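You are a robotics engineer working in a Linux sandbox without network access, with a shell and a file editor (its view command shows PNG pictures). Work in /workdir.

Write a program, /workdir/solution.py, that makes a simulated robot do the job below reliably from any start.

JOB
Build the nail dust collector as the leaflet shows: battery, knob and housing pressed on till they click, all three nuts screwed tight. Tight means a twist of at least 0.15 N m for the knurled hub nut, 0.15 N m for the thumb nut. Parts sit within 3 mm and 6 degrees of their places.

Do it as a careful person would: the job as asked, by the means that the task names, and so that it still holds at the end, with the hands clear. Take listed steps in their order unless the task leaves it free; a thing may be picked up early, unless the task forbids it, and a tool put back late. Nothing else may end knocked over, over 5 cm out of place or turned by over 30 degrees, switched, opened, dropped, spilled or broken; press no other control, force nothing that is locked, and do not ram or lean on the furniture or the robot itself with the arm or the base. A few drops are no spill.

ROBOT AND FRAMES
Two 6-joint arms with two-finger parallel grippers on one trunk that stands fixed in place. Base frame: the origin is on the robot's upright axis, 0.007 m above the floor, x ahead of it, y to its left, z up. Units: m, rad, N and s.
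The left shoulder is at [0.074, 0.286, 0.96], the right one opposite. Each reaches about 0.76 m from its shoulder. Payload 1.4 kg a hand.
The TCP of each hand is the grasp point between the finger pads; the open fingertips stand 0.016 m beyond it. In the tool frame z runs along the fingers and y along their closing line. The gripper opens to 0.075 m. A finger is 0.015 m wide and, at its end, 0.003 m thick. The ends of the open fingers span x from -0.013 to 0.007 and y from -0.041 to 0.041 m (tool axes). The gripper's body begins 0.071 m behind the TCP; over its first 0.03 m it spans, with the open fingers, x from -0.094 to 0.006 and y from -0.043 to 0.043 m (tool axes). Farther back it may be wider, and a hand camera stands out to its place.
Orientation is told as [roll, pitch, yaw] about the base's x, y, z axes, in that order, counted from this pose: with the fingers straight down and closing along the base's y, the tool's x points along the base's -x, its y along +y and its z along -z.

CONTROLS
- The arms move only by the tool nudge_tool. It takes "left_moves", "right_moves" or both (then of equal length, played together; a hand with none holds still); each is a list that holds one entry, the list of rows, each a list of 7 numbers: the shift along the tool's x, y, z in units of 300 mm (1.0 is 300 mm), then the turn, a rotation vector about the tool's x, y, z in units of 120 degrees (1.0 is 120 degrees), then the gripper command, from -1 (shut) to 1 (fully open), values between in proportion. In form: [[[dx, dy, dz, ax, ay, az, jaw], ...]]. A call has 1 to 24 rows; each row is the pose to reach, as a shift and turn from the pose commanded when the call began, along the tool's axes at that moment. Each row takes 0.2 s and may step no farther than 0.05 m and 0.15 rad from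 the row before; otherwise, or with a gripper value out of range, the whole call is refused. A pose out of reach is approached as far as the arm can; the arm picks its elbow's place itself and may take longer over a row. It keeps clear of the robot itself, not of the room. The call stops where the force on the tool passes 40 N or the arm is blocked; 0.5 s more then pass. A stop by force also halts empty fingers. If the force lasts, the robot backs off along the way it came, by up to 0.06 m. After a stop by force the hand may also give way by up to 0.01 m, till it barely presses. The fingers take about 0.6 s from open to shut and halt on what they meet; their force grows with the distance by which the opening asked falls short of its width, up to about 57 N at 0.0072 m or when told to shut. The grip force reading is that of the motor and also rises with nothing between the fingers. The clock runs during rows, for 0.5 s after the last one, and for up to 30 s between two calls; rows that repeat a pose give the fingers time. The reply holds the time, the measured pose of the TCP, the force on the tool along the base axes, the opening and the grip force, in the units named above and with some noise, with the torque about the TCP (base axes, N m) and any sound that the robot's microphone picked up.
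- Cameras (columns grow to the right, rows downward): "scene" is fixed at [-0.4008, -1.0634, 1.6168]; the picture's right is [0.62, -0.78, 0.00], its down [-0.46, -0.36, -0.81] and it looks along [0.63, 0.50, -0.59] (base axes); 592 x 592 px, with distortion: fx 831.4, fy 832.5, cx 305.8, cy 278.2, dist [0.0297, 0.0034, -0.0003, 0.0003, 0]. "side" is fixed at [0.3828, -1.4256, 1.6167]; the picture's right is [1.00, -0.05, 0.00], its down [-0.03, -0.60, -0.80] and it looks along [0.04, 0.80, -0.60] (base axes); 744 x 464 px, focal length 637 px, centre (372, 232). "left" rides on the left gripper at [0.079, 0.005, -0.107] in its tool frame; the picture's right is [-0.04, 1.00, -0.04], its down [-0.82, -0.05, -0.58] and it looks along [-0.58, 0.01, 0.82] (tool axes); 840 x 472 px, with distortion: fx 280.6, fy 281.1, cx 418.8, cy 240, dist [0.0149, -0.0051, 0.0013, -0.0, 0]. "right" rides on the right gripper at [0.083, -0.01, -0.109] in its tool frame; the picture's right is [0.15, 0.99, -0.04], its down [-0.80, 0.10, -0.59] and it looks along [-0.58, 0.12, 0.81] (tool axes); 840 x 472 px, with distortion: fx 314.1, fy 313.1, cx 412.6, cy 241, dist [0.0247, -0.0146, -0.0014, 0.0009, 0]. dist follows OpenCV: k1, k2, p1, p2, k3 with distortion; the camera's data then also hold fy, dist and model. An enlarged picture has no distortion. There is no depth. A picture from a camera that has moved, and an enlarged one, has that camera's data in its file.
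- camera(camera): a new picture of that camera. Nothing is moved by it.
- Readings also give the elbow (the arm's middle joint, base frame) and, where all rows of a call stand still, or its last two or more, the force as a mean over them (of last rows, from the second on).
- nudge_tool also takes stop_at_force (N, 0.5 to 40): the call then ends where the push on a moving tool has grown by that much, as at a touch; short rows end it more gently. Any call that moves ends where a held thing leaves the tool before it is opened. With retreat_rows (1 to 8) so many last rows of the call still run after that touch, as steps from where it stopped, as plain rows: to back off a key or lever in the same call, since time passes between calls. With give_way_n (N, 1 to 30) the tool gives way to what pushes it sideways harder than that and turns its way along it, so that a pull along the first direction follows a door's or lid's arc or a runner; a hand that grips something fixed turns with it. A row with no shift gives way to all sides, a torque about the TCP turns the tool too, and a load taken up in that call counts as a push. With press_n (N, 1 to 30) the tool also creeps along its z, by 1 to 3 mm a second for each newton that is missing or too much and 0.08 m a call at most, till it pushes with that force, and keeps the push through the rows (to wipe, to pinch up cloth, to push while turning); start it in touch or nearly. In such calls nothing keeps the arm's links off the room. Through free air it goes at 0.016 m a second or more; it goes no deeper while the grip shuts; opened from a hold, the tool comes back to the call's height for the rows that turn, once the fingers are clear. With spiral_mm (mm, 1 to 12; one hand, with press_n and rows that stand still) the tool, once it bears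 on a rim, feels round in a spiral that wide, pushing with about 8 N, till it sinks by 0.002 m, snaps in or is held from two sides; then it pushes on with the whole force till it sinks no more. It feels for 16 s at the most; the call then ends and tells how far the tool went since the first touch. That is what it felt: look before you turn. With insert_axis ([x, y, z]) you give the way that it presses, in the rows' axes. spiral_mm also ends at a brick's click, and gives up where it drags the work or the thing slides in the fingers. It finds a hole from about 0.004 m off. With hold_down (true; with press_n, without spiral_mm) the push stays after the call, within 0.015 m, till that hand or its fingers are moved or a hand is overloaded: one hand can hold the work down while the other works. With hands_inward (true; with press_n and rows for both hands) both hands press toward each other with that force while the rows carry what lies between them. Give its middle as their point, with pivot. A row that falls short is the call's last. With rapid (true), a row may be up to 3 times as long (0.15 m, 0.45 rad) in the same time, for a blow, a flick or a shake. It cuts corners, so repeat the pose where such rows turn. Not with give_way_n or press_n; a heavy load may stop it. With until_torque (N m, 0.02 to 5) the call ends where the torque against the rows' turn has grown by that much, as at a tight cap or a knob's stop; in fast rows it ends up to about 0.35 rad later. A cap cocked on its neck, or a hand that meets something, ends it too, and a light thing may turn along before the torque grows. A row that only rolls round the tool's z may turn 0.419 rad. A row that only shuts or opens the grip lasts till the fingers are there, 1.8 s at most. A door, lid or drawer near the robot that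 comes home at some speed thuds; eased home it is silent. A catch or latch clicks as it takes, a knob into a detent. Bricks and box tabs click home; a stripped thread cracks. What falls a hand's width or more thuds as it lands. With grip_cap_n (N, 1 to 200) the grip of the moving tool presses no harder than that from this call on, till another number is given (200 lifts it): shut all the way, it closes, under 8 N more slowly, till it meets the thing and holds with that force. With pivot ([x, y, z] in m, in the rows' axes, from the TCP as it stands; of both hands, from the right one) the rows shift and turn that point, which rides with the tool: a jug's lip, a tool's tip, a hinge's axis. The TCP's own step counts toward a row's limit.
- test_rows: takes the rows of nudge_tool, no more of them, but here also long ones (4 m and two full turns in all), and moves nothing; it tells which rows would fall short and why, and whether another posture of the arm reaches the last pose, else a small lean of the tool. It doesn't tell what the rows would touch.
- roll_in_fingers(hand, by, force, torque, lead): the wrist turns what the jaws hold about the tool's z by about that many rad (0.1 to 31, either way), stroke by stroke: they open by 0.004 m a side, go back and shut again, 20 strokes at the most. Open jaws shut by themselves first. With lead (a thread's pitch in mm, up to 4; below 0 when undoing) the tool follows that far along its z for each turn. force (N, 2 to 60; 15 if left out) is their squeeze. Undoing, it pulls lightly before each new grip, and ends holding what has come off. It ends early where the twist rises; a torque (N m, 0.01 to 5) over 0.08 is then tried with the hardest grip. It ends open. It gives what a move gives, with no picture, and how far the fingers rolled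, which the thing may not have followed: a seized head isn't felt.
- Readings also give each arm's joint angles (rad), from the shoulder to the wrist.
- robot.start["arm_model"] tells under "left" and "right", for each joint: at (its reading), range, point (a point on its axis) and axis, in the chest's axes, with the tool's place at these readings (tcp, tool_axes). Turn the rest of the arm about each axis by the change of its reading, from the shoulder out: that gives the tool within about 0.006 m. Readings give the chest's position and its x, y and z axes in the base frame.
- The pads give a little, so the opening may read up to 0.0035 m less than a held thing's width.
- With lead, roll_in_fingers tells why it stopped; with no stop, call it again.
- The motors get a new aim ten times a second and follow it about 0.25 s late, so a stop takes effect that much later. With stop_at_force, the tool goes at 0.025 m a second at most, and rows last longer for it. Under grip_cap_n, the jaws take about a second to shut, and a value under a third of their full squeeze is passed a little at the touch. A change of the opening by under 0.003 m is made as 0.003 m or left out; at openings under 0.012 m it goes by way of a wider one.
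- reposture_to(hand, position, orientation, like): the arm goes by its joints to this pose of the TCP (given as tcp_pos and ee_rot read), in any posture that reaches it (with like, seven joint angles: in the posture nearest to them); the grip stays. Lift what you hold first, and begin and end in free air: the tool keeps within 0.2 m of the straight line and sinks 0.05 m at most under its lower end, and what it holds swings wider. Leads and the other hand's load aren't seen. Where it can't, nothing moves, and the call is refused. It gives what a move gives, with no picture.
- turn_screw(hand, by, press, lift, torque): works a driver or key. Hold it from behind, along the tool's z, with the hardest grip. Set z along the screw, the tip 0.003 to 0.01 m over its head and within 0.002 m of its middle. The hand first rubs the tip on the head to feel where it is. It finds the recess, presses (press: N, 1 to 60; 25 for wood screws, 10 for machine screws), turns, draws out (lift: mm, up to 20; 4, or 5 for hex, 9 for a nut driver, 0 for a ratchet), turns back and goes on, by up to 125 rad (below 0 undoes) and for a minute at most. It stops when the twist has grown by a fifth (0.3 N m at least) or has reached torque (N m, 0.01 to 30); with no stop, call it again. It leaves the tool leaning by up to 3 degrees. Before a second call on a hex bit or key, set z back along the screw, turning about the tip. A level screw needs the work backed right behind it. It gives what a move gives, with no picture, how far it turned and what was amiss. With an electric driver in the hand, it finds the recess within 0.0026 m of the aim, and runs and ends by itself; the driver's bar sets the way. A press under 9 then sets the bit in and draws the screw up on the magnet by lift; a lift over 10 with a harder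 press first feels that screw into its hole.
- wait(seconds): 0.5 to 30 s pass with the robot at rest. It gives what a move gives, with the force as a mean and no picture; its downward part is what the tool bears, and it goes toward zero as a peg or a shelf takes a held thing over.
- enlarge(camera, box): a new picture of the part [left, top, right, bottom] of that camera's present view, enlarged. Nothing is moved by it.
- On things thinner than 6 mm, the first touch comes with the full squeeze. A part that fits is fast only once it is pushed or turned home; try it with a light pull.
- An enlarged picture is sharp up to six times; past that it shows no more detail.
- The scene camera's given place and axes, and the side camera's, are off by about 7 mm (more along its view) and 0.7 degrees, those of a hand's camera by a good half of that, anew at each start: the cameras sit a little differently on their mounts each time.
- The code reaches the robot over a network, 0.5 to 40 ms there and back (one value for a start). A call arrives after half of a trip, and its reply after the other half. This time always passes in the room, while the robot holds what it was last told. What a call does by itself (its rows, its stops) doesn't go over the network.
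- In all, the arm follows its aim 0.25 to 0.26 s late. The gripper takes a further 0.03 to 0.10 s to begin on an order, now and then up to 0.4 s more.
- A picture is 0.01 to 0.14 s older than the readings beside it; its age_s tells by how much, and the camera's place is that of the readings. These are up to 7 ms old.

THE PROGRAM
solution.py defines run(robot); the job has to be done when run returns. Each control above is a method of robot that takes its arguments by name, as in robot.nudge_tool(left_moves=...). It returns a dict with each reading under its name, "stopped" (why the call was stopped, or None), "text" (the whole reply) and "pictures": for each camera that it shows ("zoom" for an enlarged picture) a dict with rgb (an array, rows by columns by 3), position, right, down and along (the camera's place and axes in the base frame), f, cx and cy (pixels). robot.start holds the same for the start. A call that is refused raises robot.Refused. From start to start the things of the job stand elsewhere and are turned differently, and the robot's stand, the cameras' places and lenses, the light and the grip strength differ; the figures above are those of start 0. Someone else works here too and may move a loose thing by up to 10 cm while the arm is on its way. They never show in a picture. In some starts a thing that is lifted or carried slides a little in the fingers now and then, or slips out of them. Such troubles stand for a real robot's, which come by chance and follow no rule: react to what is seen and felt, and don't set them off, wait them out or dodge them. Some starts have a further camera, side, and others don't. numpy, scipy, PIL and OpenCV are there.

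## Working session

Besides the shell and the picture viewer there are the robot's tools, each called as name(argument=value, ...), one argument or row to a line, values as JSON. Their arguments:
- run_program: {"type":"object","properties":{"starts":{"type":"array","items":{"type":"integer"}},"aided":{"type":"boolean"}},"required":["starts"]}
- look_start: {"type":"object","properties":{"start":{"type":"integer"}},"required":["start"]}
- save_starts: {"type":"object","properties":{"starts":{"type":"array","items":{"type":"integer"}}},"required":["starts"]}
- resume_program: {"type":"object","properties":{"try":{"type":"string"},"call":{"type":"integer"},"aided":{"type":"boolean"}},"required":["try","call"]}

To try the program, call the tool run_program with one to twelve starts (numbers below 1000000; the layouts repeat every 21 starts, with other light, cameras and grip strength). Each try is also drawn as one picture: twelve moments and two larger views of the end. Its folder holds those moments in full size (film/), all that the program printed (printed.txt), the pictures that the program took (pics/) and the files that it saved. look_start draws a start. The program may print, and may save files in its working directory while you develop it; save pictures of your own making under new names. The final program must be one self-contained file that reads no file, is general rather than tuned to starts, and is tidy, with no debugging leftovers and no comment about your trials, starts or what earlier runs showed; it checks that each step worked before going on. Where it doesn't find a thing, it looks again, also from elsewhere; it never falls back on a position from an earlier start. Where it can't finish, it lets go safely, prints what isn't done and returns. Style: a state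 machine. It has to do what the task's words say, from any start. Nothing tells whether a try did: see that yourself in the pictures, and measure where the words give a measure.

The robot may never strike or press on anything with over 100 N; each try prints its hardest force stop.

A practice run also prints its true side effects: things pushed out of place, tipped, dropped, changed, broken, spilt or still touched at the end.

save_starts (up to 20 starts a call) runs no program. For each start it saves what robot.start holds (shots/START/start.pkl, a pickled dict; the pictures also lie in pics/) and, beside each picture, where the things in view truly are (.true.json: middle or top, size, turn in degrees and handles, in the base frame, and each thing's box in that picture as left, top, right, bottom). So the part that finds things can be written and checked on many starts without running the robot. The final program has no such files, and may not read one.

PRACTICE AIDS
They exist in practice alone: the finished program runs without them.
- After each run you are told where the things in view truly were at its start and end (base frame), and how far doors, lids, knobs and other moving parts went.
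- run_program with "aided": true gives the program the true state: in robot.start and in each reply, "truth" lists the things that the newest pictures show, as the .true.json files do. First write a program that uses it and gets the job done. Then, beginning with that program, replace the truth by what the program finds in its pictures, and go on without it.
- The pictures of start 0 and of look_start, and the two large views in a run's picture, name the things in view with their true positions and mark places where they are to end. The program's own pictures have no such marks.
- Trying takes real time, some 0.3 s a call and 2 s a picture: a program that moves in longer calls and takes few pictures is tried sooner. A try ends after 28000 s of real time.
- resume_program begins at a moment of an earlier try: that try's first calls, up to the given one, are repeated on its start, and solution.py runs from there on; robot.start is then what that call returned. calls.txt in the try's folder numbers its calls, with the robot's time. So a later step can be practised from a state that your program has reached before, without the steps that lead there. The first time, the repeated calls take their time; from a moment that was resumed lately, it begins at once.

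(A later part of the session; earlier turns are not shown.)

```bash
cd /workdir && cat src/40_belief.py src/45_motion.py src/50_kit.py
```

```text
# ---------------------------------------------------------------- what is believed about all poses

class Belief:
    """One error-state Kalman filter for the arms' faults, the cameras' mounts, the kit's size and all poses."""
    SIZE = 200

    def __init__(self):
        self.P = np.zeros((self.SIZE, self.SIZE))
        self.members, self.used, self.scale = [], 0, 1.0
        self.states = self.enlist(self, [0.05])

    def enlist(self, member, sigmas):
        states = self.used + np.arange(len(sigmas))
        self.P[states, states] = np.square(sigmas)
        self.members.append(member)
        self.used += len(sigmas)
        return states

    def correct(self, change):
        self.scale *= math.exp(change[0])

    def update(self, H, information, residual, pull=0.0):
        """residual() is what was measured less what is believed."""
        PH = self.P @ H.T
        gain = PH @ np.linalg.inv(np.eye(len(H)) + information @ H @ PH)
        done = np.zeros(self.SIZE)
        for _ in range(2):
            change = gain @ (information @ (residual() + H @ done) + pull) - done
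            done += change
            for member in self.members:
                member.correct(change[member.states])
        self.P -= gain @ information @ PH.T
        self.P = (self.P + self.P.T) / 2


class Posed:
    """Something with a pose T, and a jacobian that tells how the filter's state nudges it."""

    def seen_from(self, other):
        return inv(other.T) @ self.T

    def jacobian_from(self, other):
        T = other.T
        return twice(T[:3, :3].T) @ (self.jacobian() - lever(self.T[:3, 3] - T[:3, 3]) @ other.jacobian())


class Frame(Posed):
    """An uncertain pose that rides on a parent, or stands in the base frame."""

    def __init__(self, belief, parent, local, sigmas):
        self.belief, self.parent, self.local = belief, parent, local
        self.states = belief.enlist(self, sigmas)

    @property
    def T(self):
        return self.parent.T @ self.local if self.parent else self.local

    def correct(self, change):
        self.local = nudged(self.local, change)

    def jacobian(self):
        J, R = np.zeros((6, Belief.SIZE)), np.eye(3)
        if self.parent:
            R = self.parent.T[:3, :3]
            J = lever(R @ self.local[:3, 3]) @ self.parent.jacobian()
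        J[:, self.states] = twice(R)
        return J

    def attach(self, parent):
        H, P = self.jacobian_from(parent), self.belief.P
        self.local, self.parent = self.seen_from(parent), parent
        P[self.states] = H @ P
        P[:, self.states] = P @ H.T

    def loosen(self, sigmas, about=None):
        """It may have moved by so much, along its parent's axes and about a point in its parent's frame."""
        L = np.eye(6) if about is None else lever(self.local[:3, 3] - about)
        self.belief.P[np.ix_(self.states, self.states)] += L @ np.diag(sigmas ** 2) @ L.T

    def put(self, parent, T, sigmas):
        self.parent, self.local = parent, inv(parent.T) @ T
        self.belief.P[self.states] = self.belief.P[:, self.states] = 0.0
        self.loosen(sigmas)

    def pin(self, local, sigmas):
        """Takes it as measured that the frame has this pose on its parent."""
        self.belief.update(self.jacobian_from(self.parent), np.diag(sigmas ** -2.0), lambda: gap(local, self.local))


def camera_pose(picture):
    U, _, V = np.linalg.svd(np.array([picture["right"], picture["down"], picture["along"]]).T)
    return pose(picture["position"], U @ V)


class Camera(Frame):
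    def __init__(self, belief, name, picture, arm=None):
        self.name, self.whole = name, View(picture)
        self.given = inv(arm.reading) @ camera_pose(picture) if arm else camera_pose(picture)
        self.gain = np.ones(3)
        super().__init__(belief, arm, self.given, spread(5, 0.4) if arm else spread(9, 0.7))


# ---------------------------------------------------------------- moving an arm

class Setback(Exception):
    """A step did not go as planned."""


class Arm(Posed):
    """An arm's readings and commands. T is where its tool is believed to be in truth."""
    OFFSET = np.array([20, 20, 20, 25, 25, 50]) * 1e-3
    SLACK = np.array([2.5, 1.2, 1.5, 4, 4, 6]) * 1e-3
    SAG = np.array([3, 4, 12]) * 1e-3
    SLACK_TRAVEL = np.array([0.01, 0.1, 0.1, 0.05, 0.02, 0.02])

    def __init__(self, robot, belief, side):
        self.robot, self.belief, self.side = robot, belief, side
        self.sign = 1 if side == "right" else -1
        chest, model = np.array(robot.start["chest position"]), robot.start["arm_model"][side]
        self.base = chest + (0.06, -0.3 * self.sign, 0.0)
        self.faults = np.zeros(15)
        self.states = belief.enlist(self, np.concatenate([self.OFFSET, self.SLACK, self.SAG]))
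        self.q, self.opening, self.load = None, FULL_OPENING, None
        self.read(robot.start)
        U, _, V = np.linalg.svd(np.array(model["tool_axes"]).T)
        self.note(pose(chest + model["tcp"], U @ V))
        self.aim = self.reading
        self.camera = Camera(belief, side, robot.start["pictures"][side], self)

    def read(self, reply):
        roll, pitch, yaw = reply[self.side + "_ee_rot"]
        self.note(pose(reply[self.side + "_tcp_pos"], rot_z(yaw) @ rot_y(pitch) @ rot_x(roll) @ rot_y(math.pi)))
        self.width = reply[self.side + "_gripper_width"]
        self.force = np.array(reply[self.side + "_contact_force"])

    def note(self, reading):
        """Takes a new reading of the tool's pose. What was known of the joints' slack fades as they move."""
        q = inverse(self.base, reading, None)
        if self.q is not None:
            moved = np.abs(q - self.q)
            kept = np.exp(-(moved + 0.1 * moved.max()) / self.SLACK_TRAVEL)
            slack, P = self.states[6:12], self.belief.P
            self.faults[6:12] *= kept
            P[slack] *= kept[:, None]
            P[:, slack] *= kept
            P[slack, slack] += (1 - kept ** 2) * self.SLACK ** 2
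        self.reading, self.q = reading, q
        self.effect = self.fault_effect(q)
        self.correct(0.0)

    def fault_effect(self, q):
        """How offsets, slack and sag under the arm's own weight add to the joint angles."""
        _, points, axes = forward(self.base, q)
        middles = [(points[1] + points[2]) / 2, (points[2] + points[3]) / 2, points[4] + 0.04 * axes[5]]
        weights = [-14.4 * UP, -9.6 * UP, -14.4 * UP]
        effect = np.hstack([np.eye(6), np.eye(6), np.zeros((6, 3))])
        for i in range(3):
            effect[i + 1, 12 + i] = np.cross(middles[i:] - points[i + 1], weights[i:]).sum(0) @ axes[1]
        return effect

    def correct(self, change):
        self.faults += change
        self.true_q = self.q + self.effect @ self.faults
        self.T = forward(self.base, self.true_q)[0]

    def jacobian(self):
        T, points, axes = forward(self.base, self.true_q)
        J = np.zeros((6, Belief.SIZE))
        J[:, self.states] = np.vstack([np.cross(axes, T[:3, 3] - points).T, axes.T]) @ self.effect
        return J

    def play(self, aims, opening=None, **options):
        """Commands these poses one after the other. Gives the last reply."""
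        self.opening = self.opening if opening is None else min(opening, FULL_OPENING)
        for first in range(0, len(aims), 16):
            steps = [inv(self.aim) @ aim for aim in aims[first:first + 16]]
            rows = [[*(S[:3, 3] / 0.3), *(rot_log(S[:3, :3]) / (120 * DEG)), 2 * self.opening / FULL_OPENING - 1]
                    for S in steps]
            try:
                reply = self.robot.nudge_tool(**{self.side + "_moves": [np.array(rows).tolist()]}, **options)
            except self.robot.Refused as refusal:
                raise Setback(f"a move was refused: {refusal}") from None
            self.read(reply)
            self.aim = self.reading if reply["stopped"] else aims[first + len(steps) - 1]
            if reply["stopped"]:
                break
        return reply

    def follow(self, postures, opening=None):
        """Goes through true joint angles."""
        aims = [forward(self.base, q - self.fault_effect(q) @ self.faults)[0] for q in postures]
        if self.play(dense([self.aim] + aims), opening)["stopped"]:
            raise Setback(f"the {self.side} arm was stopped on its way")

    def step(self, d, pace=0.03, opening=None, **options):
        """Nudges the commanded pose along a straight line, by pace (m) a row."""
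        return self.play(dense([self.aim, nudged(self.aim, d)], pace), opening, **options)

    def rise(self, dz, pace=0.03, **options):
        return self.step(np.array([0, 0, dz, 0, 0, 0]), pace, **options)

    def go(self, T, pace=0.03, **options):
        return self.step(gap(T, self.T), pace, **options)

    def jaws(self, opening, **options):
        return self.play([self.aim], opening, **options)


def dense(poses, pace=0.045):
    """The poses after the first, with as many between them as the rows' limits need."""
    rows = []
    for A, B in zip(poses, poses[1:]):
        d = gap(B, A)
        count = int(max(norm(d[:3]) / pace, norm(d[3:]) / 0.145)) + 1
        rows += [nudged(A, d * (k + 1) / count) for k in range(count)]
    return rows


# ---------------------------------------------------------------- the parts, how they are held and where they go

ROUND = 24


class Kind:
    """turns: how often it looks the same in a full turn. grips: (point in mm, width in mm, yaws in degrees)."""

    def __init__(self, name, shape, colour, turns, grips, count=1, flips=False):
        self.name, self.shape, self.colour, self.turns, self.count = name, shape, colour, turns, count
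        self.grips = [(np.array(point) * MM, width * MM, yaw * DEG) for point, width, yaws in grips for yaw in yaws]
        self.flip = pose(2 * shape.middle, rot_x(math.pi)) if flips else None


CHASSIS = Kind("chassis", chassis_shape(), GREY, 1, [((68, y, 22), 54, (90, 270)) for y in (-40, 0, 40)])
KNOB = Kind("knob", knob_shape(), PINK, ROUND, [((0, 0, 9.5), 22, [0])])
BATTERY = Kind("battery", battery_shape(), GREEN, 2, [((0, 0, 29), 46, [0]), ((0, 0, 29), 34, [90])])
DAMPER = Kind("damper", ring_shape(7, 11, BLUE), BLUE, ROUND, [((0, 0, 8.5), 14, [0])], 4, True)
MOTOR = Kind("motor", motor_shape(), BLACK, 4, [((0, 0, 12.5), 34, range(0, 90, 15))])
IMPELLER = Kind("impeller", impeller_shape(), GREEN, 6, [((0, 0, 17.5), 32, range(0, 60, 15))])
HUB_NUT = Kind("hub nut", ring_shape(10.8, 12, BRASS), BRASS, ROUND, [((0, 0, 9.5), 22, [0])], 1, True)
HOUSING = Kind("housing", housing_shape(), GREY, 2, [((60, y, 69.5), 4, (90, 270)) for y in (0, -30, 30)]
               + [((x, 60, 69.5), 4, (0, 180)) for x in (-32, 32)])
FILTER = Kind("filter", filter_shape(), BLACK, 2, [((35, 0, 18), 3, (90, 270)), ((35, 0, 18), 32, (0, 180))])
GRILLE = Kind("grille", grille_shape(), PINK, 2, [((0, 0, 12.5), 12, [90]), ((0, 0, 12.5), 60, [0])])
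THUMB_NUT = Kind("thumb nut", ring_shape(11.3, 13, BLACK), BLACK, ROUND, [((0, 0, 9.5), 23, [0])], 2, True)
KIT = [CHASSIS, HOUSING, GRILLE, FILTER, IMPELLER, MOTOR, BATTERY, KNOB, HUB_NUT, DAMPER, THUMB_NUT]


def turned(T, count):
    return [T @ pose(R=rot_z(2 * math.pi * k / count)) for k in range(count)]


class Thing(Frame):
    def __init__(self, belief, kind):
        super().__init__(belief, None, np.eye(4), np.zeros(6))
        self.kind, self.name, self.shape = kind, kind.name, kind.shape
        self.known, self.seat = False, None

    @property
    def middle(self):
        return apply(self.T, self.shape.middle * self.belief.scale)

    def body(self, T=None):
        return self.shape, self.belief.scale, self.T if T is None else T


class Seat:
    """Where a part goes on its host (mm), how far it slides in (mm), and how it is made fast."""

    def __init__(self, kind, host, place, depth, fixing=None, turns=None):
        self.kind, self.host, self.fixing = kind, host, fixing
        self.place, self.depth, self.turns = np.array(place) * MM, depth * MM, turns or kind.turns
        self.thing = None

    def pose(self, above=0.0):
        return self.host.T @ pose(self.place * self.host.belief.scale + UP * above)

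    @property
    def mouth(self):
        return self.depth * self.host.belief.scale

    def nearest(self, T, above=0.0):
        """The pose over this seat that is the least turned from T."""
        own = self.pose(above)
        yaw = heading((inv(own) @ T)[:3, 0])
        return own @ pose(R=rot_z(yaw if self.turns == ROUND else yaw - wrap(yaw, 2 * math.pi / self.turns)))

    def misfit(self, thing):
        """How far a thing is beside and above this seat, and how far it is turned from it."""
        d = inv(self.nearest(thing.T)) @ thing.T
        return norm(d[:2, 3]), d[2, 3], norm(rot_log(d[:3, :3]))


def leaflet_steps(chassis, motor, housing):
    posts = [(FAN_X + x, y, PLATE_TOP) for x in span(POST) for y in span(POST)]
    return [Seat(KNOB, chassis, (*KNOB_SHAFT, 34), 10, "press"),
            Seat(BATTERY, chassis, (*BAY, BAY_FLOOR), POD_TOP - BAY_FLOOR, "press"),
            *[Seat(DAMPER, chassis, post, 22) for post in posts],
            Seat(MOTOR, chassis, (FAN_X, 0, 23), 11),
            Seat(IMPELLER, motor, (0, 0, 18), 29, turns=ROUND),
            Seat(HUB_NUT, motor, (0, 0, 36), 11, "screw"),
            Seat(HOUSING, chassis, (FAN_X, 0, PLATE_TOP), 8, "press"),
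            Seat(FILTER, housing, (0, 0, 62), 10),
            Seat(GRILLE, housing, (0, 0, 72), 18),
            *[Seat(THUMB_NUT, housing, (0, y, 76), 14, "screw") for y in span(STUD_Y)]]
```

```bash
cd /workdir && cat src/55_world.py src/60_plan.py exp/dev.py
```

```text
# ---------------------------------------------------------------- the robot and the table

class World:
    FIT_ERROR = spread((0.12, 0.12, 0.5), 0.25)

    def __init__(self, robot):
        self.robot, self.belief = robot, Belief()
        self.left, self.right = self.arms = [Arm(robot, self.belief, side) for side in ("left", "right")]
        self.fixed = [Camera(self.belief, name, robot.start["pictures"][name])
                      for name in ("scene", "side") if name in robot.start["pictures"]]
        self.table = Frame(self.belief, None, pose((0, 0, self.right.base[2] - 0.22)), spread((0, 0, 30), 0))
        self.things = [Thing(self.belief, kind) for kind in KIT for _ in range(kind.count)]
        self.fixtures = []

    def all(self, kind):
        return [thing for thing in self.things if thing.kind is kind]

    def bodies(self, but=()):
        """What stands on the table."""
        return ([thing.body() for thing in self.things if thing.known and thing not in but]
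                + [(shape, 1.0, self.table.T @ T) for shape, T in self.fixtures])

    def occluders(self, camera, but=()):
        hands = [(hand_shape(round(arm.width / MM)), 1.0, arm.T) for arm in self.arms if arm not in but]
        back = inv(camera.T)
        return [(shape, scale, back @ T) for shape, scale, T in self.bodies(but) + hands]

    def snap(self, camera, points, margin):
        """An enlarged picture of the points with a margin (m) round them, or None if they are out of view."""
        points, whole = apply(inv(camera.T), points), camera.whole
        points = points[points[:, 2] > 0.03]
        if not len(points):
            return None
        uv, pad = whole.project(points), whole.f * margin / points[:, 2:]
        low, high = np.maximum((uv - pad).min(0), 0), np.minimum((uv + pad).max(0), whole.size)
        if np.any(high - low < 4):
            return None
        half = whole.size * min(1.0, max(np.max((high - low) / whole.size), 1 / 6)) / 2
        middle = np.clip((low + high) / 2, half, whole.size - half)
        box = np.rint([*(middle - half), *(middle + half)]).astype(int).tolist()
        picture = self.robot.enlarge(camera=camera.name, box=box)["pictures"]["zoom"]
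        if camera.parent:
            camera.parent.note(camera_pose(picture) @ inv(camera.given))
        return View(picture, camera.gain)

    def expect(self, camera, frame, scaled=True):
        """A frame's believed pose in a camera's frame, how that hangs on the state, and its covariance."""
        expected, H = frame.seen_from(camera), frame.jacobian_from(camera)
        if scaled:
            H[:3, self.belief.states[0]] -= expected[:3, 3]
        return expected, H, H @ self.belief.P @ H.T + np.diag(spread(0.5, 0.4) ** 2)

    def accept(self, camera, frame, fit, scaled=True):
        _, H, _ = self.expect(camera, frame, scaled)
        before, ray = self.belief.scale, unit(fit.T[:3, 3])
        axes = twice(rot_exp(np.cross(UP, ray)))
        error = self.FIT_ERROR * np.repeat([max(1.0, norm(fit.T[:3, 3]) / 0.2), 1.0], 3)
        soften = np.linalg.inv(np.eye(6) + fit.information @ axes @ np.diag(error ** 2) @ axes.T)

        def residual():
            size = self.belief.scale / before if scaled else 1.0
            return gap(pose(fit.T[:3, 3] * size, fit.T[:3, :3]), frame.seen_from(camera))

        self.belief.update(H, soften @ fit.information, residual, soften @ fit.pull)

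    def match(self, view, shape, scale, expected, covariance, others):
        """The best fit of a shape near where it is expected."""
        middle = apply(expected, shape.middle * scale)
        L, across = lever(middle - expected[:3, 3]), np.eye(3) - np.outer(unit(middle), unit(middle))
        radius = 3 * math.sqrt(np.linalg.eigvalsh(across @ (L @ covariance @ L.T)[:3, :3] @ across)[-1])
        fits = [Fit(view, shape, scale, expected, expected, covariance, others,
                    min(30.0, max(8.0, min(radius, 3 * MM) * view.f / middle[2])))]
        if fits[0].score < 0.8 or radius > 4 * MM:
            swing = 2.5 * math.sqrt(expected[:3, 2] @ covariance[3:, 3:] @ expected[:3, 2])
            count = 0 if shape.extent < 0.02 else min(3, int(swing / (4 * DEG) + 0.5))
            poses = [expected @ pose(R=rot_z(k * 4 * DEG)) for k in range(-count, count + 1)]
            fits += [Fit(view, shape, scale, start, expected, covariance, others, reach)
                     for _, start, reach in search(view, shape, scale, poses, radius + 3 * MM, others, 2)]
        for fit in fits:
            d = gap(fit.T, expected)
            fit.surprise = d @ np.linalg.solve(covariance, d)
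        return max(fits, key=lambda fit: fit.score - 0.002 * fit.surprise)

    def sight(self, camera, view, thing):
        expected, _, covariance = self.expect(camera, thing)
        fit = self.match(view, thing.shape, self.belief.scale, expected, covariance, self.occluders(camera, [thing]))
        thing.fit = fit
        if fit.score < 0.5 or fit.share < 0.12 or fit.surprise > 60:
            return False
        self.accept(camera, thing, fit)
        return True

    def look(self, camera, things, focus=None, margin=0.015):
        """Takes one picture and learns from it where the things are. Gives those that it shows as expected."""
        if focus is None:
            focus = np.vstack([apply(thing.T, thing.shape.corners * self.belief.scale) for thing in things])
        view = self.snap(camera, focus, margin)
        return [thing for thing in things if view and self.sight(camera, view, thing)]

    def find_fingers(self, arm):
        """Learns how a hand's camera sits from where it sees the fingers."""
        shape = hand_shape(round(arm.width / MM, 1), True)
        view = self.snap(arm.camera, apply(arm.T, shape.corners[shape.corners[:, 2] > -0.02]), 0.02)
        expected, _, covariance = self.expect(arm.camera, arm, False)
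        fit = self.match(view, shape, 1.0, expected, covariance, [])
        arm.fit = fit
        if fit.score > 0.5:
            self.accept(arm.camera, arm, fit, False)
        return fit.score > 0.5


# ---------------------------------------------------------------- choosing grips and paths

PICK_GAP, RELEASE_GAP = 16 * MM, 9 * MM
TILTS = np.array([0, 7, -7, 14, -14, 21, -21, 28, -28, 35, -35, 41, -41, 46, 50]) * DEG


class Hold:
    """The hand's pose in a thing's frame, and the thing's width between the fingers."""

    def __init__(self, thing, grip, tilt, aside=0.0):
        point, width, yaw = grip
        R = hand_axes(yaw, tilt)
        tips = np.array([(x, 0, z) for z, *ends, _, _ in FINGER[:2] for x in ends]) * MM - PINCH
        lift = -np.min(tips @ R[2]) - tips[0, 2]
        self.G = pose(point * thing.belief.scale + rot_z(yaw) @ (aside, 0, lift) - R @ PINCH, R)
        self.width, self.tilt = width * thing.belief.scale, tilt


class Planner:
    def __init__(self, world):
        self.world = world

    def clearance(self, moving, bodies, limit):
        for body in moving:
            shape, scale, T = body
            limit = min(limit, apply(T, shape.corners * scale)[:, 2].min() - self.world.table.T[2, 3])
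            for other in bodies:
                limit = separation(body, other, limit)
        return limit

    @staticmethod
    def strain(arm, T, rise=0.0):
        """How awkward a tool pose is for the arm; infinite if it cannot get there and rise from there."""
        outward = unit((T[:3, 3] - arm.base) * (1, 1, 0)) * 4 * MM
        qs = [inverse(arm.base, shifted(T, outward + UP * dz), -0.1) for dz in (0.0, rise)]
        if any(q is None or leeway(q - arm.faults[:6]) < 0.02 for q in qs):
            return math.inf
        tilt = math.acos(min(1.0, -T[2, 2]))
        return ((tilt / (25 * DEG)) ** 2 + (T[2, 1] / 0.25) ** 2 + 0.15 * qs[0][5] ** 2
                + (max(0.0, 1.0 - qs[1][2]) / 0.5) ** 2 + (max(0.0, 0.2 - min(map(leeway, qs))) / 0.15) ** 2)

    def crowding(self, T, opening, bodies):
        room = self.clearance([(hand_shape(round(opening / MM)), 1.0, raised(T, 5 * MM))], bodies, 6 * MM)
        return math.inf if room < 2 * MM else ((6 * MM - room) / (3 * MM)) ** 2

    def best(self, arm, thing, hold, poses, spare, rise, bound):
        """Of the thing's poses the one that is handled best with this hold, and its cost."""
        bodies, found = self.world.bodies([thing]), None
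        for cost, X in sorted(((self.strain(arm, X @ hold.G, rise), X) for X in poses), key=lambda item: item[0]):
            if cost >= bound:
                break
            cost += self.crowding(X @ hold.G, hold.width + spare, bodies + [thing.body(X)])
            if cost < bound:
                bound, found = cost, X
        return (math.inf, None) if found is None else (bound, found)

    def direct(self, arm, thing, seat):
        """The best way from where a thing is into its seat: cost, hold, the thing's pose there and here."""
        plan = (math.inf, None, None, None)
        for tilt, grip in itertools.product(TILTS, thing.kind.grips):
            hold = Hold(thing, grip, tilt)
            take, source = self.best(arm, thing, hold, turned(thing.T, thing.kind.turns), PICK_GAP, 0.04, plan[0])
            if source is not None:
                put, goal = self.best(arm, thing, hold, turned(seat.pose(), seat.turns), RELEASE_GAP,
                                      seat.mouth + 0.02, plan[0] - take)
                if goal is not None:
                    plan = (take + put, hold, source, goal)
        return plan

    @staticmethod
    def lifted(arm, q, height):
        T = forward(arm.base, q)[0]
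        if height <= T[2, 3]:
            return q
        straight = inverse(arm.base, raised(T, height - T[2, 3]), 0.02)
        if straight is not None:
            return straight
        for _ in range(3):
            p = forward(arm.base, q)[0][:3, 3]
            q = q - np.eye(6)[1] * (height - p[2]) / norm((p - arm.base)[:2])
        return q

    def path(self, arm, T, opening):
        """Postures that lead to a tool pose over whatever is in the way, no higher than needed."""
        ends, bodies = [arm.true_q, inverse(arm.base, T, None)], self.world.bodies([arm.load])

        def room(H):
            load = [arm.load.body(H @ arm.load.local)] if arm.load else []
            return self.clearance([(hand_shape(round(opening / MM)), 1.0, H)] + load, bodies, 0.02)

        tight = [(H, room(H)) for H in (arm.T, T)]
        for height in min(arm.T[2, 3], T[2, 3]) + np.arange(0, 0.32, 0.015):
            stops = [ends[0], *(self.lifted(arm, q, height) for q in ends), ends[1]]
            postures = [q for a, b in zip(stops, stops[1:]) if a is not b for q in joint_line(arm, a, b)]
            if all(room(H) >= min(0.016, *(c - 4 * MM + 0.2 * norm(gap(H, E)[:3]) for E, c in tight))
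                   for H in dense([arm.T] + [forward(arm.base, q)[0] for q in postures], 0.02)):
                return postures
        raise Setback(f"the {arm.side} arm has no clear path")


def joint_line(arm, a, b):
    poses = [forward(arm.base, q)[0] for q in np.linspace(a, b, 7)]
    steps = [gap(A, B) for A, B in zip(poses, poses[1:])]
    count = int(6 * max(max(norm(d[:3]) / 0.042, norm(d[3:]) / 0.135) for d in steps)) + 1
    return list(np.linspace(a, b, count + 1)[1:])

import pickle, sys, traceback, time as _time
np.set_printoptions(precision=1, suppress=True, linewidth=220)
class Recorder:
    def __init__(s, robot):
        s._r = robot; s.start = robot.start; s.Refused = robot.Refused; s.truth = robot.start.get('truth')
        s._f = open('log.pkl', 'wb'); s._save('start', {}, robot.start); s.n = 0; s.real = 0; s.pics = 0; s.t = 0; s.last = robot.start
        global REC, OUT; REC = s; OUT = open('my.txt', 'w')
    def _save(s, name, kw, r):
        d = dict(r); d['pictures'] = {k: {a: b for a, b in v.items() if a != 'rgb'} for k, v in r['pictures'].items()}
        pickle.dump((name, kw, d), s._f); s._f.flush()
    def __getattr__(s, name):
        def f(**kw):
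            t = _time.time(); s.n += 1
            r = getattr(s._r, name)(**kw); s.real += _time.time() - t; s._save(name, kw, r); s.pics += len(r['pictures'])
            if r.get('truth'): s.truth = r['truth']
            if 'time' in r:
                s.t = r['time']; s.last = r
                opts = {k: v for k, v in kw.items() if k[-5:] not in ('moves', '_axis', 'pivot')}
                extra = {k: v for k, v in r.items() if k not in s.start and k != 'truth' and not any(x in k for x in ('mean force', 'joints allow', 'stops so', 'stopped'))}
                if opts or r['stopped'] or extra: say('   CALL', name, opts, '|', r['stopped'], extra)
            return r
        return f
def say(*a):
    print(f'[{REC.n} p{REC.pics} {REC.t:.0f}s]', *a, file=OUT, flush=True)
TRUE = {'collector chassis': CHASSIS, 'fan housing': HOUSING, 'pleated filter': FILTER, 'top grille': GRILLE, 'fan motor': MOTOR, 'impeller': IMPELLER, 'battery pack': BATTERY, 'speed knob': KNOB, 'fan damper': DAMPER, 'knurled hub nut': HUB_NUT, 'thumb nut': THUMB_NUT}
def truth_of(thing):
    c = [t for t in (REC.truth or []) if TRUE.get(t['name']) is thing.kind]
    return min(c, key=lambda t: norm(np.array(t['centre']) - thing.middle)) if c else None
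_sight = World.sight
def sight(self, camera, view, thing):
    ref = camera.parent or camera; before = thing.seen_from(ref); ok = _sight(self, camera, view, thing); f = thing.fit; t = truth_of(thing)
    say('    sight', camera.name, thing.name, 'ok' if ok else 'NO', '%.2f sh %.2f su %.0f' % (f.score, f.share, f.surprise), gap(thing.seen_from(ref), before) * 1e3,
        f"err {(thing.middle - t['centre']) * 1e3} {t['tilt']}" if t else '')
    pickle.dump((REC.pics, thing.name, self.belief.scale, f.T, f.score, ok), FITS); FITS.flush()
    return ok
World.sight = sight
FITS = open('fits.pkl', 'wb')
```

```bash
cd /workdir && cat exp/p1.py tools/show.py tools/truth.py tools/mont.py b; grep -v "sight" runs/010_start19/my.txt | cut -c1-220 | tail -70
```

```text
CAPS = []
def seed(w):
    used = set()
    ch = [t for t in REC.truth if 'chassis' in t['name']][0]
    w.table.local[2, 3] = ch['foot_top_z'][0]; w.belief.P[w.table.states[2], w.table.states[2]] = .003 ** 2
    w.belief.scale = ch['size'][0] / .2; w.belief.P[0, 0] = .01 ** 2
    for t in REC.truth:
        k = TRUE.get(t['name'])
        if not k:
            if 'board' in t['name']:
                s = Shape(20); s.box(span(t['size'][0] * 500), span(t['size'][1] * 500), (0, t['size'][2] * 1e3), SLATE)
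                w.fixtures.append((s.done(), pose([*t['centre'][:2], 0], rot_z(t['yaw'] * DEG))))
            continue
        th = [x for x in w.all(k) if not x.known][0]; R = rot_z(t['yaw'] * DEG)
        th.put(w.table, pose(np.array(t['centre']) - R @ k.shape.middle * w.belief.scale, R), spread((4, 4, 0), (0, 0, 1)) if k is CHASSIS else spread(4, 2)); th.known = True
def focus(w, arm, thing):
    return np.vstack([apply(thing.T, thing.shape.corners * w.belief.scale)])
def pick(w, pl, arm, thing, hold, source):
    V = inv(thing.T) @ source
    goal = lambda dz: raised(thing.T @ V @ hold.G, dz)
    op = hold.width + PICK_GAP
    top = apply(thing.T, thing.shape.corners * w.belief.scale)[:, 2].max() - goal(0)[2, 3] + .016
    arm.follow(pl.path(arm, goal(top + .03), op), op)
    for dz in (top + .005, .003, 0):
        if not w.look(arm.camera, [thing], margin=.02): raise Setback('lost')
        if thing.shape.extent < .03: thing.pin(pose(thing.local[:3, 3], rot_z(heading(thing.local[:3, 0]))), spread(1e3, (.3, .3, 1e3)))
        arm.go(goal(dz)); say('approach', gap(arm.T, goal(dz)) * 1e3, arm.force)
    w.look(arm.camera, [thing], margin=.02); say('at', gap(arm.T, goal(0)) * 1e3)
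    if thing.kind is DAMPER:
        for cap in ([1, 2, 3, 5, 8, 2] if not CAPS else [CAPS[-1]]):
            arm.jaws(0, grip_cap_n=cap); say('cap', cap, arm.width, REC.last[arm.side + '_grip_force']); arm.jaws(0); say('cap', cap, arm.width)
        CAPS.append(3 if len(CAPS) % 2 else 1.5)
    else: arm.jaws(0, grip_cap_n=200)
    say('width', arm.width, hold.width, REC.last[arm.side + '_grip_force'])
    thing.local = thing.local @ V; thing.attach(arm); arm.load = thing
    thing.loosen(spread((.5, 4, .3), (4, 1, 4)), PINCH); w.look(arm.camera, [thing], margin=.02)
    arm.rise(.03); thing.loosen(spread(.3, 1), PINCH); w.look(arm.camera, [thing], margin=.02); say('in hand', gap(thing.local, inv(hold.G)) * 1e3, arm.width)
def servo(w, arm, thing, seat, above, refs, n, tol, off=(0, 0, 0)):
    for k in range(n):
        thing.loosen(spread(.05, .1), PINCH)
        w.look(arm.camera, refs + [thing], focus(w, arm, thing), .04)
        X = shifted(seat.nearest(thing.T, above), np.array(off)); e = gap(X, thing.T); say('servo', e * 1e3, arm.force)
        if norm(e[:2]) < tol and abs(e[2]) < .002 and norm(e[3:]) * thing.shape.extent < 2 * tol: return
        arm.go(X @ inv(thing.local))
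def rel(w, arm, thing, seat, refs, tag):
    thing.loosen(spread(1, 2), PINCH if arm.load else None); refs[0].loosen(spread((1, 1, 0), (0, 0, 1)))
    w.look(arm.camera, refs + [thing], focus(w, arm, thing), .04)
    a, b = truth_of(thing), truth_of(refs[0]); m = seat.misfit(thing)
    if not a or not b: return say(tag, 'misfit', np.array(m) * 1e3)
    say(tag, 'misfit', np.array(m) * 1e3, 'true rel', rot_z(-b['yaw'] * DEG) @ (np.array(a['centre']) - b['centre']) / w.belief.scale * 1e3, round((a['foot_top_z'][0] - b['foot_top_z'][0]) * 1e3 / w.belief.scale, 1), a['yaw'], a['tilt'], 'ch', b['centre'], b['yaw'], 'F', arm.force, 'lag', gap(arm.aim, arm.reading) * 1e3)
def text(r): say('TEXT', ' / '.join(l for l in r['text'].split('\n') if not l.startswith(('left_', 'chest', 'truth')))[:900])
def run(robot):
    robot = Recorder(robot); w = World(robot); pl = Planner(w); seed(w); arm = w.right; truth0 = REC.truth[0]
    ch, mo, ho = [w.all(k)[0] for k in (CHASSIS, MOTOR, HOUSING)]; seats = leaflet_steps(ch, mo, ho)
    w.left.follow(pl.path(w.left, pose([.3, .4, 1], hand_axes(0, .3)), .075))
    d = unit((ch.middle - arm.base) * [1, 1, 0])
    for k, (r, z, y) in enumerate([(.1, .16, -.7), (.06, .11, .7), (.1, .13, 0)]):
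        arm.follow(pl.path(arm, pose(ch.middle - d * r + UP * z, hand_axes(heading(d) + y, .3)), .075)); w.find_fingers(arm); w.look(arm.camera, [ch])
    todo = [(seats[0], KNOB), (seats[2], DAMPER), (seats[5], DAMPER), (seats[3], DAMPER), (seats[4], DAMPER), (seats[6], MOTOR), (seats[7], IMPELLER), (seats[8], HUB_NUT), (seats[9], HOUSING), (seats[10], FILTER), (seats[11], GRILLE), (seats[12], THUMB_NUT), (seats[13], THUMB_NUT)]
    key = round(ch.middle[1], 2); mode = {-0.17: 'A', -0.18: 'A', -0.33: 'B', -0.25: 'A', -.26: 'A', -0.21: 'C', -.2: 'C'}[round(truth0['centre'][1], 2)]
    todo = {'A': todo[1:8], 'B': todo[8:12], 'C': [todo[8], todo[10], todo[11]]}[mode]
    for seat, kind in todo:
        try:
            if seat.host is not ch and not seat.host.seat: continue
            t0 = _time.time(); plans = [(pl.direct(arm, th, seat), th) for th in w.all(kind) if th.known and not th.seat]
            (cost, hold, source, goal), thing = min(plans, key=lambda p: p[0][0])
            say('=====', kind.name, cost, hold and hold.tilt / DEG, _time.time() - t0)
            if hold is None: continue
            pick(w, pl, arm, thing, hold, source)
            refs = [ch] + ([seat.host] if seat.host is not ch else [])
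            say('carry'); arm.follow(pl.path(arm, raised(goal, seat.mouth + .02) @ inv(thing.local), arm.width))
            servo(w, arm, thing, seat, seat.mouth + .003, refs, 7, .0005)
            for a in (seat.mouth - .005, .001):
                if arm.force[2] > 4: break
                arm.rise(a - seat.misfit(thing)[1], .002, stop_at_force=5); rel(w, arm, thing, seat, refs, 'down')
            if seat.fixing == 'press':
                for f in (10, 18, 28):
                    r = arm.play([arm.aim] * 8, press_n=f, insert_axis=(-arm.T[2, :3]).tolist()); arm.aim = arm.reading; rel(w, arm, thing, seat, refs, 'pressed')
                    if r.get('heard'): break
                for k in range(8):
                    arm.rise(.003); say('ease', arm.force, gap(arm.aim, arm.reading) * 1e3)
                    if arm.force[2] < 3: break
            if seat.fixing == 'screw':
                for k in range(4):
                    r = robot.roll_in_fingers(hand='right', by=6.3, force=20, torque=.2, lead=1.); arm.read(r); text(r); arm.aim = arm.reading; rel(w, arm, thing, seat, refs, 'rolled')
                    if r['stopped']: break
            arm.jaws(hold.width + RELEASE_GAP); thing.attach(seat.host); arm.load = None; thing.seat = seat
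            arm.rise(seat.mouth + .01); thing.loosen(spread((1, 1, 4), 2)); rel(w, arm, thing, seat, refs, 'left')
        except Exception:
            say(traceback.format_exc())
            if arm.load: arm.jaws(.05); arm.load.attach(w.table); arm.load = None
            arm.rise(.04)
"""show.py run cols width pic... ; pic numbers are the p-numbers of my.txt; suffix r = raw"""
import sys; sys.path.insert(0,'/workdir/tools')
from lib import *; import rlog,pickle,os; from mont import mont
def pics(d):
    L=rlog.load(d); return [None]+[p for _,_,r in L[1:] for p in r['pictures'].values()]
def fits(d):
    F=[];f=open(f'/workdir/runs/{d}/fits.pkl','rb')
    while 1:
        try:F.append(pickle.load(f))
        except Exception:return F
def view(p,gain=1.):
    p=dict(p); p['rgb']=cv2.imread(p['file'])[...,::-1]; return View(p,gain)
KIND={k.name:k for k in KIT}
def overlay(im,v,shape,sc,T,col,others=()):
    for u in Outline(v,shape,sc,T,others,500 if shape.extent>.03 else 70).uv: cv2.circle(im,tuple((u*16).astype(int).tolist()),14,col,-1,cv2.LINE_AA,4)
if __name__=='__main__':
    if os.path.exists('/tmp/m.png'): os.remove('/tmp/m.png')
    d=sys.argv[1]; P=pics(d); F=fits(d); ims=[]
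    for a in sys.argv[4:]:
        if '_' in a: d=a; P=pics(d); F=fits(d); continue
        n=int(a.rstrip('r')); v=view(P[n]); im=cv2.imread(P[n]['file'])
        for k,name,sc,T,score,ok,*_ in F:
            if k==n and a[-1]!='r': overlay(im,v,KIND[name].shape,sc,T,(0,255,255) if ok else (0,0,255))
        cv2.putText(im,a,(5,25),0,.8,(0,0,255),2); ims.append(im)
    mont(ims,int(sys.argv[2]),'/tmp/m.png',int(sys.argv[3]))
import json,glob
def things(s):
    T={}
    for f in glob.glob(f'/workdir/shots/{s}/pics/*.true.json'):
        for t in json.load(open(f))['things']:
            T[(t['name'],tuple(t['centre']))]=t
    return list(T.values())
import sys,cv2,numpy as np
def mont(ims,cols,out,w=None):
    ims=[cv2.imread(i) if isinstance(i,str) else i for i in ims]
    if w: ims=[cv2.resize(i,(w,int(i.shape[0]*w/i.shape[1])),interpolation=cv2.INTER_AREA if w<i.shape[1] else cv2.INTER_CUBIC) for i in ims]
    W=max(i.shape[1] for i in ims)
    rows=[]
    for k in range(0,len(ims),cols):
        L=ims[k:k+cols]; H=max(i.shape[0] for i in L)
        R=np.zeros((H,W*cols,3),np.uint8)
        for j,i in enumerate(L): R[:i.shape[0],j*W:j*W+i.shape[1]]=i
        rows.append(R)
    cv2.imwrite(out,np.vstack(rows))
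if __name__=='__main__':
    mont(sys.argv[4:],int(sys.argv[2]),sys.argv[1],int(sys.argv[3]) or None)
#!/bin/bash
cd /workdir; cat src/*.py "$@" > solution.py; python3 -m py_compile solution.py; cat src/*.py > tools/lib.py; date
[30 p16 25s] servo [-0.  -0.7  0.3  2.7  6.1  4. ] [ 5.7 -0.2 -1.8]
[32 p17 26s] servo [-0.7 -0.2 -1.  -1.2  4.  -5.4] [-6.8 -0.4 -1. ]
[34 p18 27s] servo [ 0.  -0.2 -0.  -0.4 -0.6 -0.2] [ 3.5 -0.4 -1.1]
[35 p18 29s]    CALL nudge_tool {'stop_at_force': 5} | stopped in row 4 (right hand): the force on the tool changed by as much as was asked; the commanded pose now lies on the row's line, as far along as the tool got {}
[36 p19 29s] down misfit [1.1 5.9 3.7] true rel [-27.7   0.7  40.3] 17.0 -93.0 1 ch [0.507, -0.207, 0.752] -93.0 F [-4.3 -0.2 -0.9] lag [ 0.  -0.2 -0.6 -1.1 -2.5 -0.3]
[37 p19 30s]    CALL nudge_tool {'stop_at_force': 5} | stopped in row 2 (right hand): the force on the tool changed by as much as was asked; the commanded pose now lies on the row's line, as far along as the tool got {}
[38 p20 30s] down misfit [1.3 4.  8.8] true rel [-26.6   0.7  39.2] 15.9 -93.0 0 ch [0.507, -0.207, 0.752] -93.0 F [-3.8  0.2 -1.5] lag [-0.  -0.4 -0.6 -0.8 -1.9  0.4]
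[39 p20 32s]    CALL nudge_tool {'press_n': 10} | None {}
[40 p21 32s] pressed misfit [ 0.7  1.1 10. ] true rel [-27.6   0.7  36. ] 11.7 -93.0 1 ch [0.507, -0.207, 0.752] -93.0 F [ 5.5 -0.9  9.8] lag [ 0.1 -0.1 -0.5 -2.  -2.3 -0.9]
[41 p21 35s]    CALL nudge_tool {'press_n': 18} | None {}
[42 p22 35s] pressed misfit [0.9 0.4 8.3] true rel [-27.6   0.7  36. ] 11.6 -93.0 1 ch [0.507, -0.207, 0.752] -93.0 F [ 2.1 -2.7 16.3] lag [ 0.5 -0.2 -0.5 -1.8 -2.7 -0.2]
[43 p22 37s]    CALL nudge_tool {'press_n': 28} | None {}
[44 p23 37s] pressed misfit [ 1.3 -0.4 15.7] true rel [-27.5   0.7  35.9] 11.6 -93.0 1 ch [0.507, -0.207, 0.752] -93.0 F [-1.5 -4.6 24.9] lag [-0.  -0.1 -0.5 -0.9 -3.5 -0.4]
[45 p23 38s] ease [-0.8 -4.9 23.4] [-1.1  0.   1.5  0.6  4.3  1.5]
[46 p23 39s] ease [ 0.  -3.5 20.7] [-1.4  0.1  3.7 -1.2  6.3  0.4]
[47 p23 40s] ease [-3.2 -2.7 16. ] [-1.5  0.   6.1 -1.1  7.2  0.9]
[48 p23 41s] ease [-2.9 -2.9 13.9] [-1.9  0.   8.5  0.8  6.   0.4]
[49 p23 41s] ease [-4.1 -3.6  9.6] [-2.   0.  10.8  0.8  6.   0.4]
[50 p23 42s] ease [-4.8 -2.7  7.7] [-2.  -0.3 12.8  3.6  4.8 -2.1]
[51 p23 43s] ease [-5.  -0.7  4.3] [-2.  -0.4 14.4  7.7  5.2 -3.6]
[52 p23 44s] ease [-5.7 -0.2  2.2] [-1.7 -0.1 16.5 12.7  4.6 -3.6]
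[55 p24 46s] left misfit [ 0.9  3.  15. ] true rel [-27.4  -0.4  35.9] 13.7 -93.0 0 ch [0.507, -0.207, 0.752] -93.0 F [-0.8 -0.4 -1.1] lag [ 0.2 -0.5 20.9 11.  -9.3 -4.1]
[55 p24 46s] ===== grille 5.999686686040949 41.0 0.01646876335144043
[58 p25 50s] approach [-1.3  1.  -1.9  1.   0.4 -2.3] [-4.3  2.2  1. ]
[60 p26 51s] approach [ 1.8 -1.   2.7  0.1 -1.2 -1.4] [-5.5  2.5  1. ]
[62 p27 52s] approach [ 0.1 -0.1 -0.1  0.8 -2.  -0.1] [ 3.  -1.5  1.4]
[63 p28 52s] at [-0.3  0.6 -0.7  1.8  0.5  1.1]
[64 p28 54s]    CALL nudge_tool {'grip_cap_n': 200} | None {}
[64 p28 54s] width 0.0555 0.05686731215366998 59.1
[67 p30 55s] in hand [-0.   0.2 -1.  -1.5  1.4  1.4] 0.0555
[67 p30 55s] carry
[69 p31 59s] servo [  0.3  -0.3   2.1  19.6  -4.4 -10. ] [ 0.4  0.8 -0.5]
[71 p32 60s] servo [ 1.   0.   1.7  5.8 -3.6 -2. ] [2.5 0.1 0.5]
[73 p33 61s] servo [ 0.2  0.6 -0.3 -1.9  2.3  0.4] [-2.6  1.1 -1.5]
[75 p34 62s] servo [-0.6  0.3 -0.7 -0.7  5.2  1. ] [-1.8  0.1 -1.2]
[77 p35 63s] servo [-1.3  0.3 -0.7 -0.5  1.9  1.8] [ 0.6  0.  -1.6]
[79 p36 64s] servo [ 1.5  0.4  1.6  0.2 -5.8  0.7] [ 2.   0.  -0.4]
[81 p37 64s] servo [-0.6  0.1  0.1  0.4  1.2  1.5] [-1.9 -0.5 -0.5]
[83 p37 67s]    CALL nudge_tool {'stop_at_force': 5} | None {}
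[84 p38 67s] down misfit [ 1.2 13.4  4.9] true rel [-27.5  -0.4  87.6] 100.2 -93.0 0 ch [0.507, -0.207, 0.752] -93.0 F [ 1.4 -0.2 -0.3] lag [  1.5   1.2  20.1  20.1 -12.9  -3.9]
[85 p38 69s]    CALL nudge_tool {'stop_at_force': 5} | None {}
[86 p39 69s] down misfit [ 0.6  2.4 10.5] true rel [-27.4  -0.4  74.9] 87.6 -93.0 0 ch [0.507, -0.207, 0.752] -93.0 F [-1.3 -0.6 -0.5] lag [  0.6   1.3  19.5  20.1 -12.5  -3.7]
[89 p40 71s] left misfit [0.3 1.  8.7] true rel [-27.4  -0.4  73.8] 86.5 -93.0 0 ch [0.507, -0.207, 0.752] -93.0 F [ 0.1 -0.2 -1.5] lag [  0.4   0.4  21.4  17.8  -9.1 -12.1]
[89 p40 71s] ===== thumb nut 3.137733036812554 28.0 0.07627320289611816
[93 p41 78s] approach [-1.   1.3 -2.5 -0.3  3.2 -4.1] [ 3.3 -3.2 -1.1]
[95 p42 78s] approach [-1.4 -2.4  1.5 -1.4 -0.  -7.7] [-3.8  2.9  0.6]
[97 p43 79s] approach [-2.3  0.1 -1.5 -0.2  1.5  2.6] [ 1.7 -1.9 -1. ]
[98 p44 79s] at [-2.4  0.5 -2.   2.1  1.1  0.3]
[99 p44 80s]    CALL nudge_tool {'grip_cap_n': 200} | None {}
[99 p44 80s] width 0.0205 0.021804387399929015 58.6
[102 p46 81s] in hand [ -1.4   0.   -0.5 -34.   -6.2 -54.3] 0.0205
[102 p46 81s] carry
[104 p47 85s] servo [-1.9  6.5  2.9 33.5 13.   0. ] [-1.5 -0.3  0.7]
[106 p48 86s] servo [ 1.9 -1.2  1.3 -0.5 -6.1  0. ] [ 2.   0.5 -1. ]
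[108 p49 87s] servo [ 0.6 -2.3  0.1 -5.6 -0.9  0. ] [ 1.  -0.4  1. ]
[110 p50 88s] servo [ 0.6 -0.5  0.8 -0.2  3.7 -0. ] [ 2.   0.3 -0.4]
[112 p51 89s] servo [-1.1 -0.8 -1.6  0.4  5.9 -0. ] [-2.  -0.3  0.2]
[114 p52 90s] servo [-0.8  0.2 -0.9  2.  -3.1 -0. ] [-1.6 -0.2 -0.9]
[116 p53 91s] servo [ 0.2  0.5  0.1  3.8 -6.  -0. ] [-1.   0.9  0.9]
[118 p53 93s]    CALL nudge_tool {'stop_at_force': 5} | stopped in row 4 (right hand): the force on the tool changed by as much as was asked; the commanded pose now lies on the row's line, as far along as the tool got {}
[119 p54 93s] down misfit [ 1.2 11.9  2.5] true rel [-30.3 -70.7  87.1] 103.0 157.0 0 ch [0.507, -0.207, 0.752] -93.0 F [-0.6  0.6  0.3] lag [-0.4 -0.3 -0.4 -0.8 -0.6 -0.4]
[120 p54 95s]    CALL nudge_tool {'stop_at_force': 5} | stopped in row 3 (right hand): the force on the tool changed by as much as was asked; the commanded pose now lies on the row's line, as far along as the tool got {}
[121 p55 95s] down misfit [ 2.1 10.3  1.7] true rel [-29.2 -71.7  84.9] 100.9 157.0 0 ch [0.507, -0.207, 0.752] -93.0 F [ 0.8  0.5 -0.2] lag [ 0.1 -0.3 -0.4 -1.4 -1.  -0.1]
[122 p55 124s]    CALL roll_in_fingers {'hand': 'right', 'by': 6.3, 'force': 20, 'torque': 0.2, 'lead': 1.0} | None {'fingers rolled': 6.301, 'strokes': 4}
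[122 p55 124s] TEXT time: 123.7 / right_tcp_pos: [0.4363, -0.1762, 0.8438] / right_ee_rot: [0.009, -0.487, 0.373] / right_contact_force: [0.6, -0.2, -0.6] / right_mean force: [0.73, 0.45, -0.46] / right_ft_torque: [0.0, 
[123 p56 124s] rolled misfit [2.5 7.5 3.5] true rel [-30.3 -70.7  81.8] 97.7 154.0 0 ch [0.507, -0.207, 0.752] -93.0 F [ 0.6 -0.2 -0.6] lag [-0.   0.1 -0.1 -0.9  0.2 -0.1]
[124 p56 143s]    CALL roll_in_fingers {'hand': 'right', 'by': 6.3, 'force': 20, 'torque': 0.2, 'lead': 1.0} | the grip shut on nothing {'fingers rolled': 1.082, 'strokes': 2}
[124 p56 143s] TEXT time: 143.4 / right_tcp_pos: [0.4354, -0.1687, 0.8548] / right_ee_rot: [0.517, 0.122, -1.285] / right_contact_force: [-1.1, -0.5, 0.1] / right_mean force: [-0.99, -0.22, -0.16] / right_ft_torque: [0.0
[125 p57 143s] rolled misfit [ 13.1  21.1 812.5] true rel [-29.3 -70.7  81.8] 97.7 31.0 0 ch [0.507, -0.207, 0.752] -93.0 F [-1.1 -0.5  0.1] lag [ 0.1  0.5 -0.2  0.6 -1.8  0.6]
[128 p58 145s] left misfit [ 15.1  23.3 829.2] true rel [-28.2 -70.6  81.8] 97.7 32.0 0 ch [0.507, -0.207, 0.752] -93.0 F [-1.6  0.2 -1. ] lag [ 0.7 -0.3  0.3 -4.3 -2.8 -0.4]
```

View /workdir/start0/pics/000_side.png

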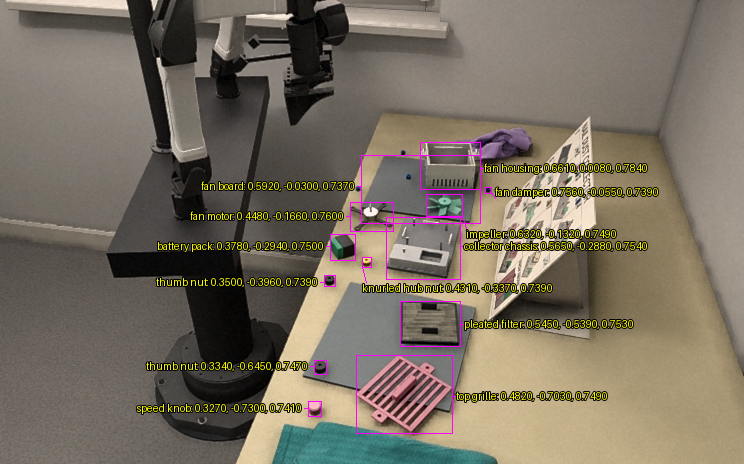

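```bash
cd /workdir && ls pics runs/003_start0/pics runs/004_start0/pics runs/006_start0/pics | head -80; cat tools/rlog.py; head -20 runs/010_start13/my.txt | cut -c1-200; cat runs/010_start19/printed.txt | tail; tail -5 runs/010_start19/calls.txt | cut -c1-300
```

```text
pics:
a.png
b.png
sc0.png
sc12.png
sc18.png
sc6.png

runs/003_start0/pics:
000_left.json
000_left.png
000_right.json
000_right.png
000_scene.json
000_scene.png
000_side.json
000_side.png
001_zoom.json
001_zoom.png

runs/004_start0/pics:
000_left.json
000_left.png
000_right.json
000_right.png
000_scene.json
000_scene.png
000_side.json
000_side.png
001_zoom.json
001_zoom.png
002_zoom.json
002_zoom.png
003_zoom.json
003_zoom.png
004_zoom.json
004_zoom.png
005_zoom.json
005_zoom.png
006_zoom.json
006_zoom.png
007_zoom.json
007_zoom.png
008_zoom.json
008_zoom.png
009_zoom.json
009_zoom.png
010_zoom.json
010_zoom.png
011_zoom.json
011_zoom.png
012_zoom.json
012_zoom.png

runs/006_start0/pics:
000_left.json
000_left.png
000_right.json
000_right.png
000_scene.json
000_scene.png
000_side.json
000_side.png
002_right.json
002_right.png
004_right.json
004_right.png
006_right.json
006_right.png
009_right.json
009_right.png
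010_zoom.json
010_zoom.png
039_right.json
039_right.png
041_right.json
041_right.png
import pickle,glob,cv2,numpy as np,os
def load(d):
    """list of (name,kw,reply); picture dicts get 'file' and the last readings as 'read'."""
    if not os.path.isdir(d): d='/workdir/runs/'+d
    L=[];f=open(d+'/log.pkl','rb')
    while 1:
        try:L.append(pickle.load(f))
        except Exception:break
    files=[x for x in sorted(glob.glob(d+'/pics/*.png'),key=lambda x:int(os.path.basename(x).split('_')[0]))]
    first=[x for x in files if os.path.basename(x).startswith('000_')]; files=[x for x in files if x not in first]
    n=sum(len(r['pictures']) for _,_,r in L[1:])
    files=files[max(0,len(files)-n):]
    k=0;last=L[0][2]
    for i,(n,kw,r) in enumerate(L):
        if 'time' in r: last=r
        for c,p in r['pictures'].items():
            if i==0: p['file']=d+f'/pics/000_{c}.png'; p['cam']=c
            else: p['file']=files[k] if k<len(files) else None;k+=1; p['cam']=kw.get('camera',c)
            p['read']=last; p['i']=i
    return L
def pic(L,i): return list(L[i][2]['pictures'].values())[0]
def byname(d):
    D={}
    for l in open('/workdir/runs/'+d+('/my.txt' if os.path.exists('/workdir/runs/'+d+'/my.txt') else '/printed.txt')):
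        w=l.split('[')[0].split()
        if w and w[0].isdigit(): D.setdefault(' '.join(w[1:]) if '[' in l else w[1],[]).append(int(w[0]))
    return D
[4 p2 3s]     sight right chassis ok 0.66 sh 0.24 su 3 [  6.   -1.6   0.5   2.1  -5.7 -92.4] err [-0.2 -0.1 -0.2] 0
[7 p4 6s]     sight right chassis ok 0.69 sh 0.25 su 3 [-1.9 -2.9 -0.8 15.5 -7.7  3.5] err [-1.6  1.  -0.9] 0
[10 p6 8s]     sight right chassis ok 0.80 sh 0.16 su 2 [ 1.4  0.9  0.1  0.4  5.1 -5.3] err [-1.5  1.3 -0.6] 0
[10 p6 8s] ===== damper 0.7911548657391754 0.0 0.22306561470031738
[12 p7 10s]     sight right damper NO 0.00 sh 0.00 su 0 [0. 0. 0. 0. 0. 0.] err [ 0.   0.  -0.6] 0
[12 p7 10s] Traceback (most recent call last):
  File "solution.py", line 1302, in run
    pick(w, pl, arm, thing, hold, source)
    ~~~~^^^^^^^^^^^^^^^^^^^^^^^^^^^^^^^^^
  File "solution.py", line 1258, in pick
    if not w.look(arm.camera, [thing], margin=.02): raise Setback('lost')
                                                    ^^^^^^^^^^^^^^^^^^^^^
<run_path>.Setback: lost

[13 p7 11s] ===== damper 0.8753797083475052 7.0 0.2395920753479004
[15 p8 12s]     sight right damper NO 0.00 sh 0.00 su 0 [0. 0. 0. 0. 0. 0.] err [ 0.   0.  -0.6] 0
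[15 p8 12s] Traceback (most recent call last):
  File "solution.py", line 1302, in run
    pick(w, pl, arm, thing, hold, source)
    ~~~~^^^^^^^^^^^^^^^^^^^^^^^^^^^^^^^^^
124 143.4 s roll_in_fingers
125 143.5 s enlarge
126 144.7 s nudge_tool
127 145.4 s nudge_tool
128 145.4 s enlarge
```

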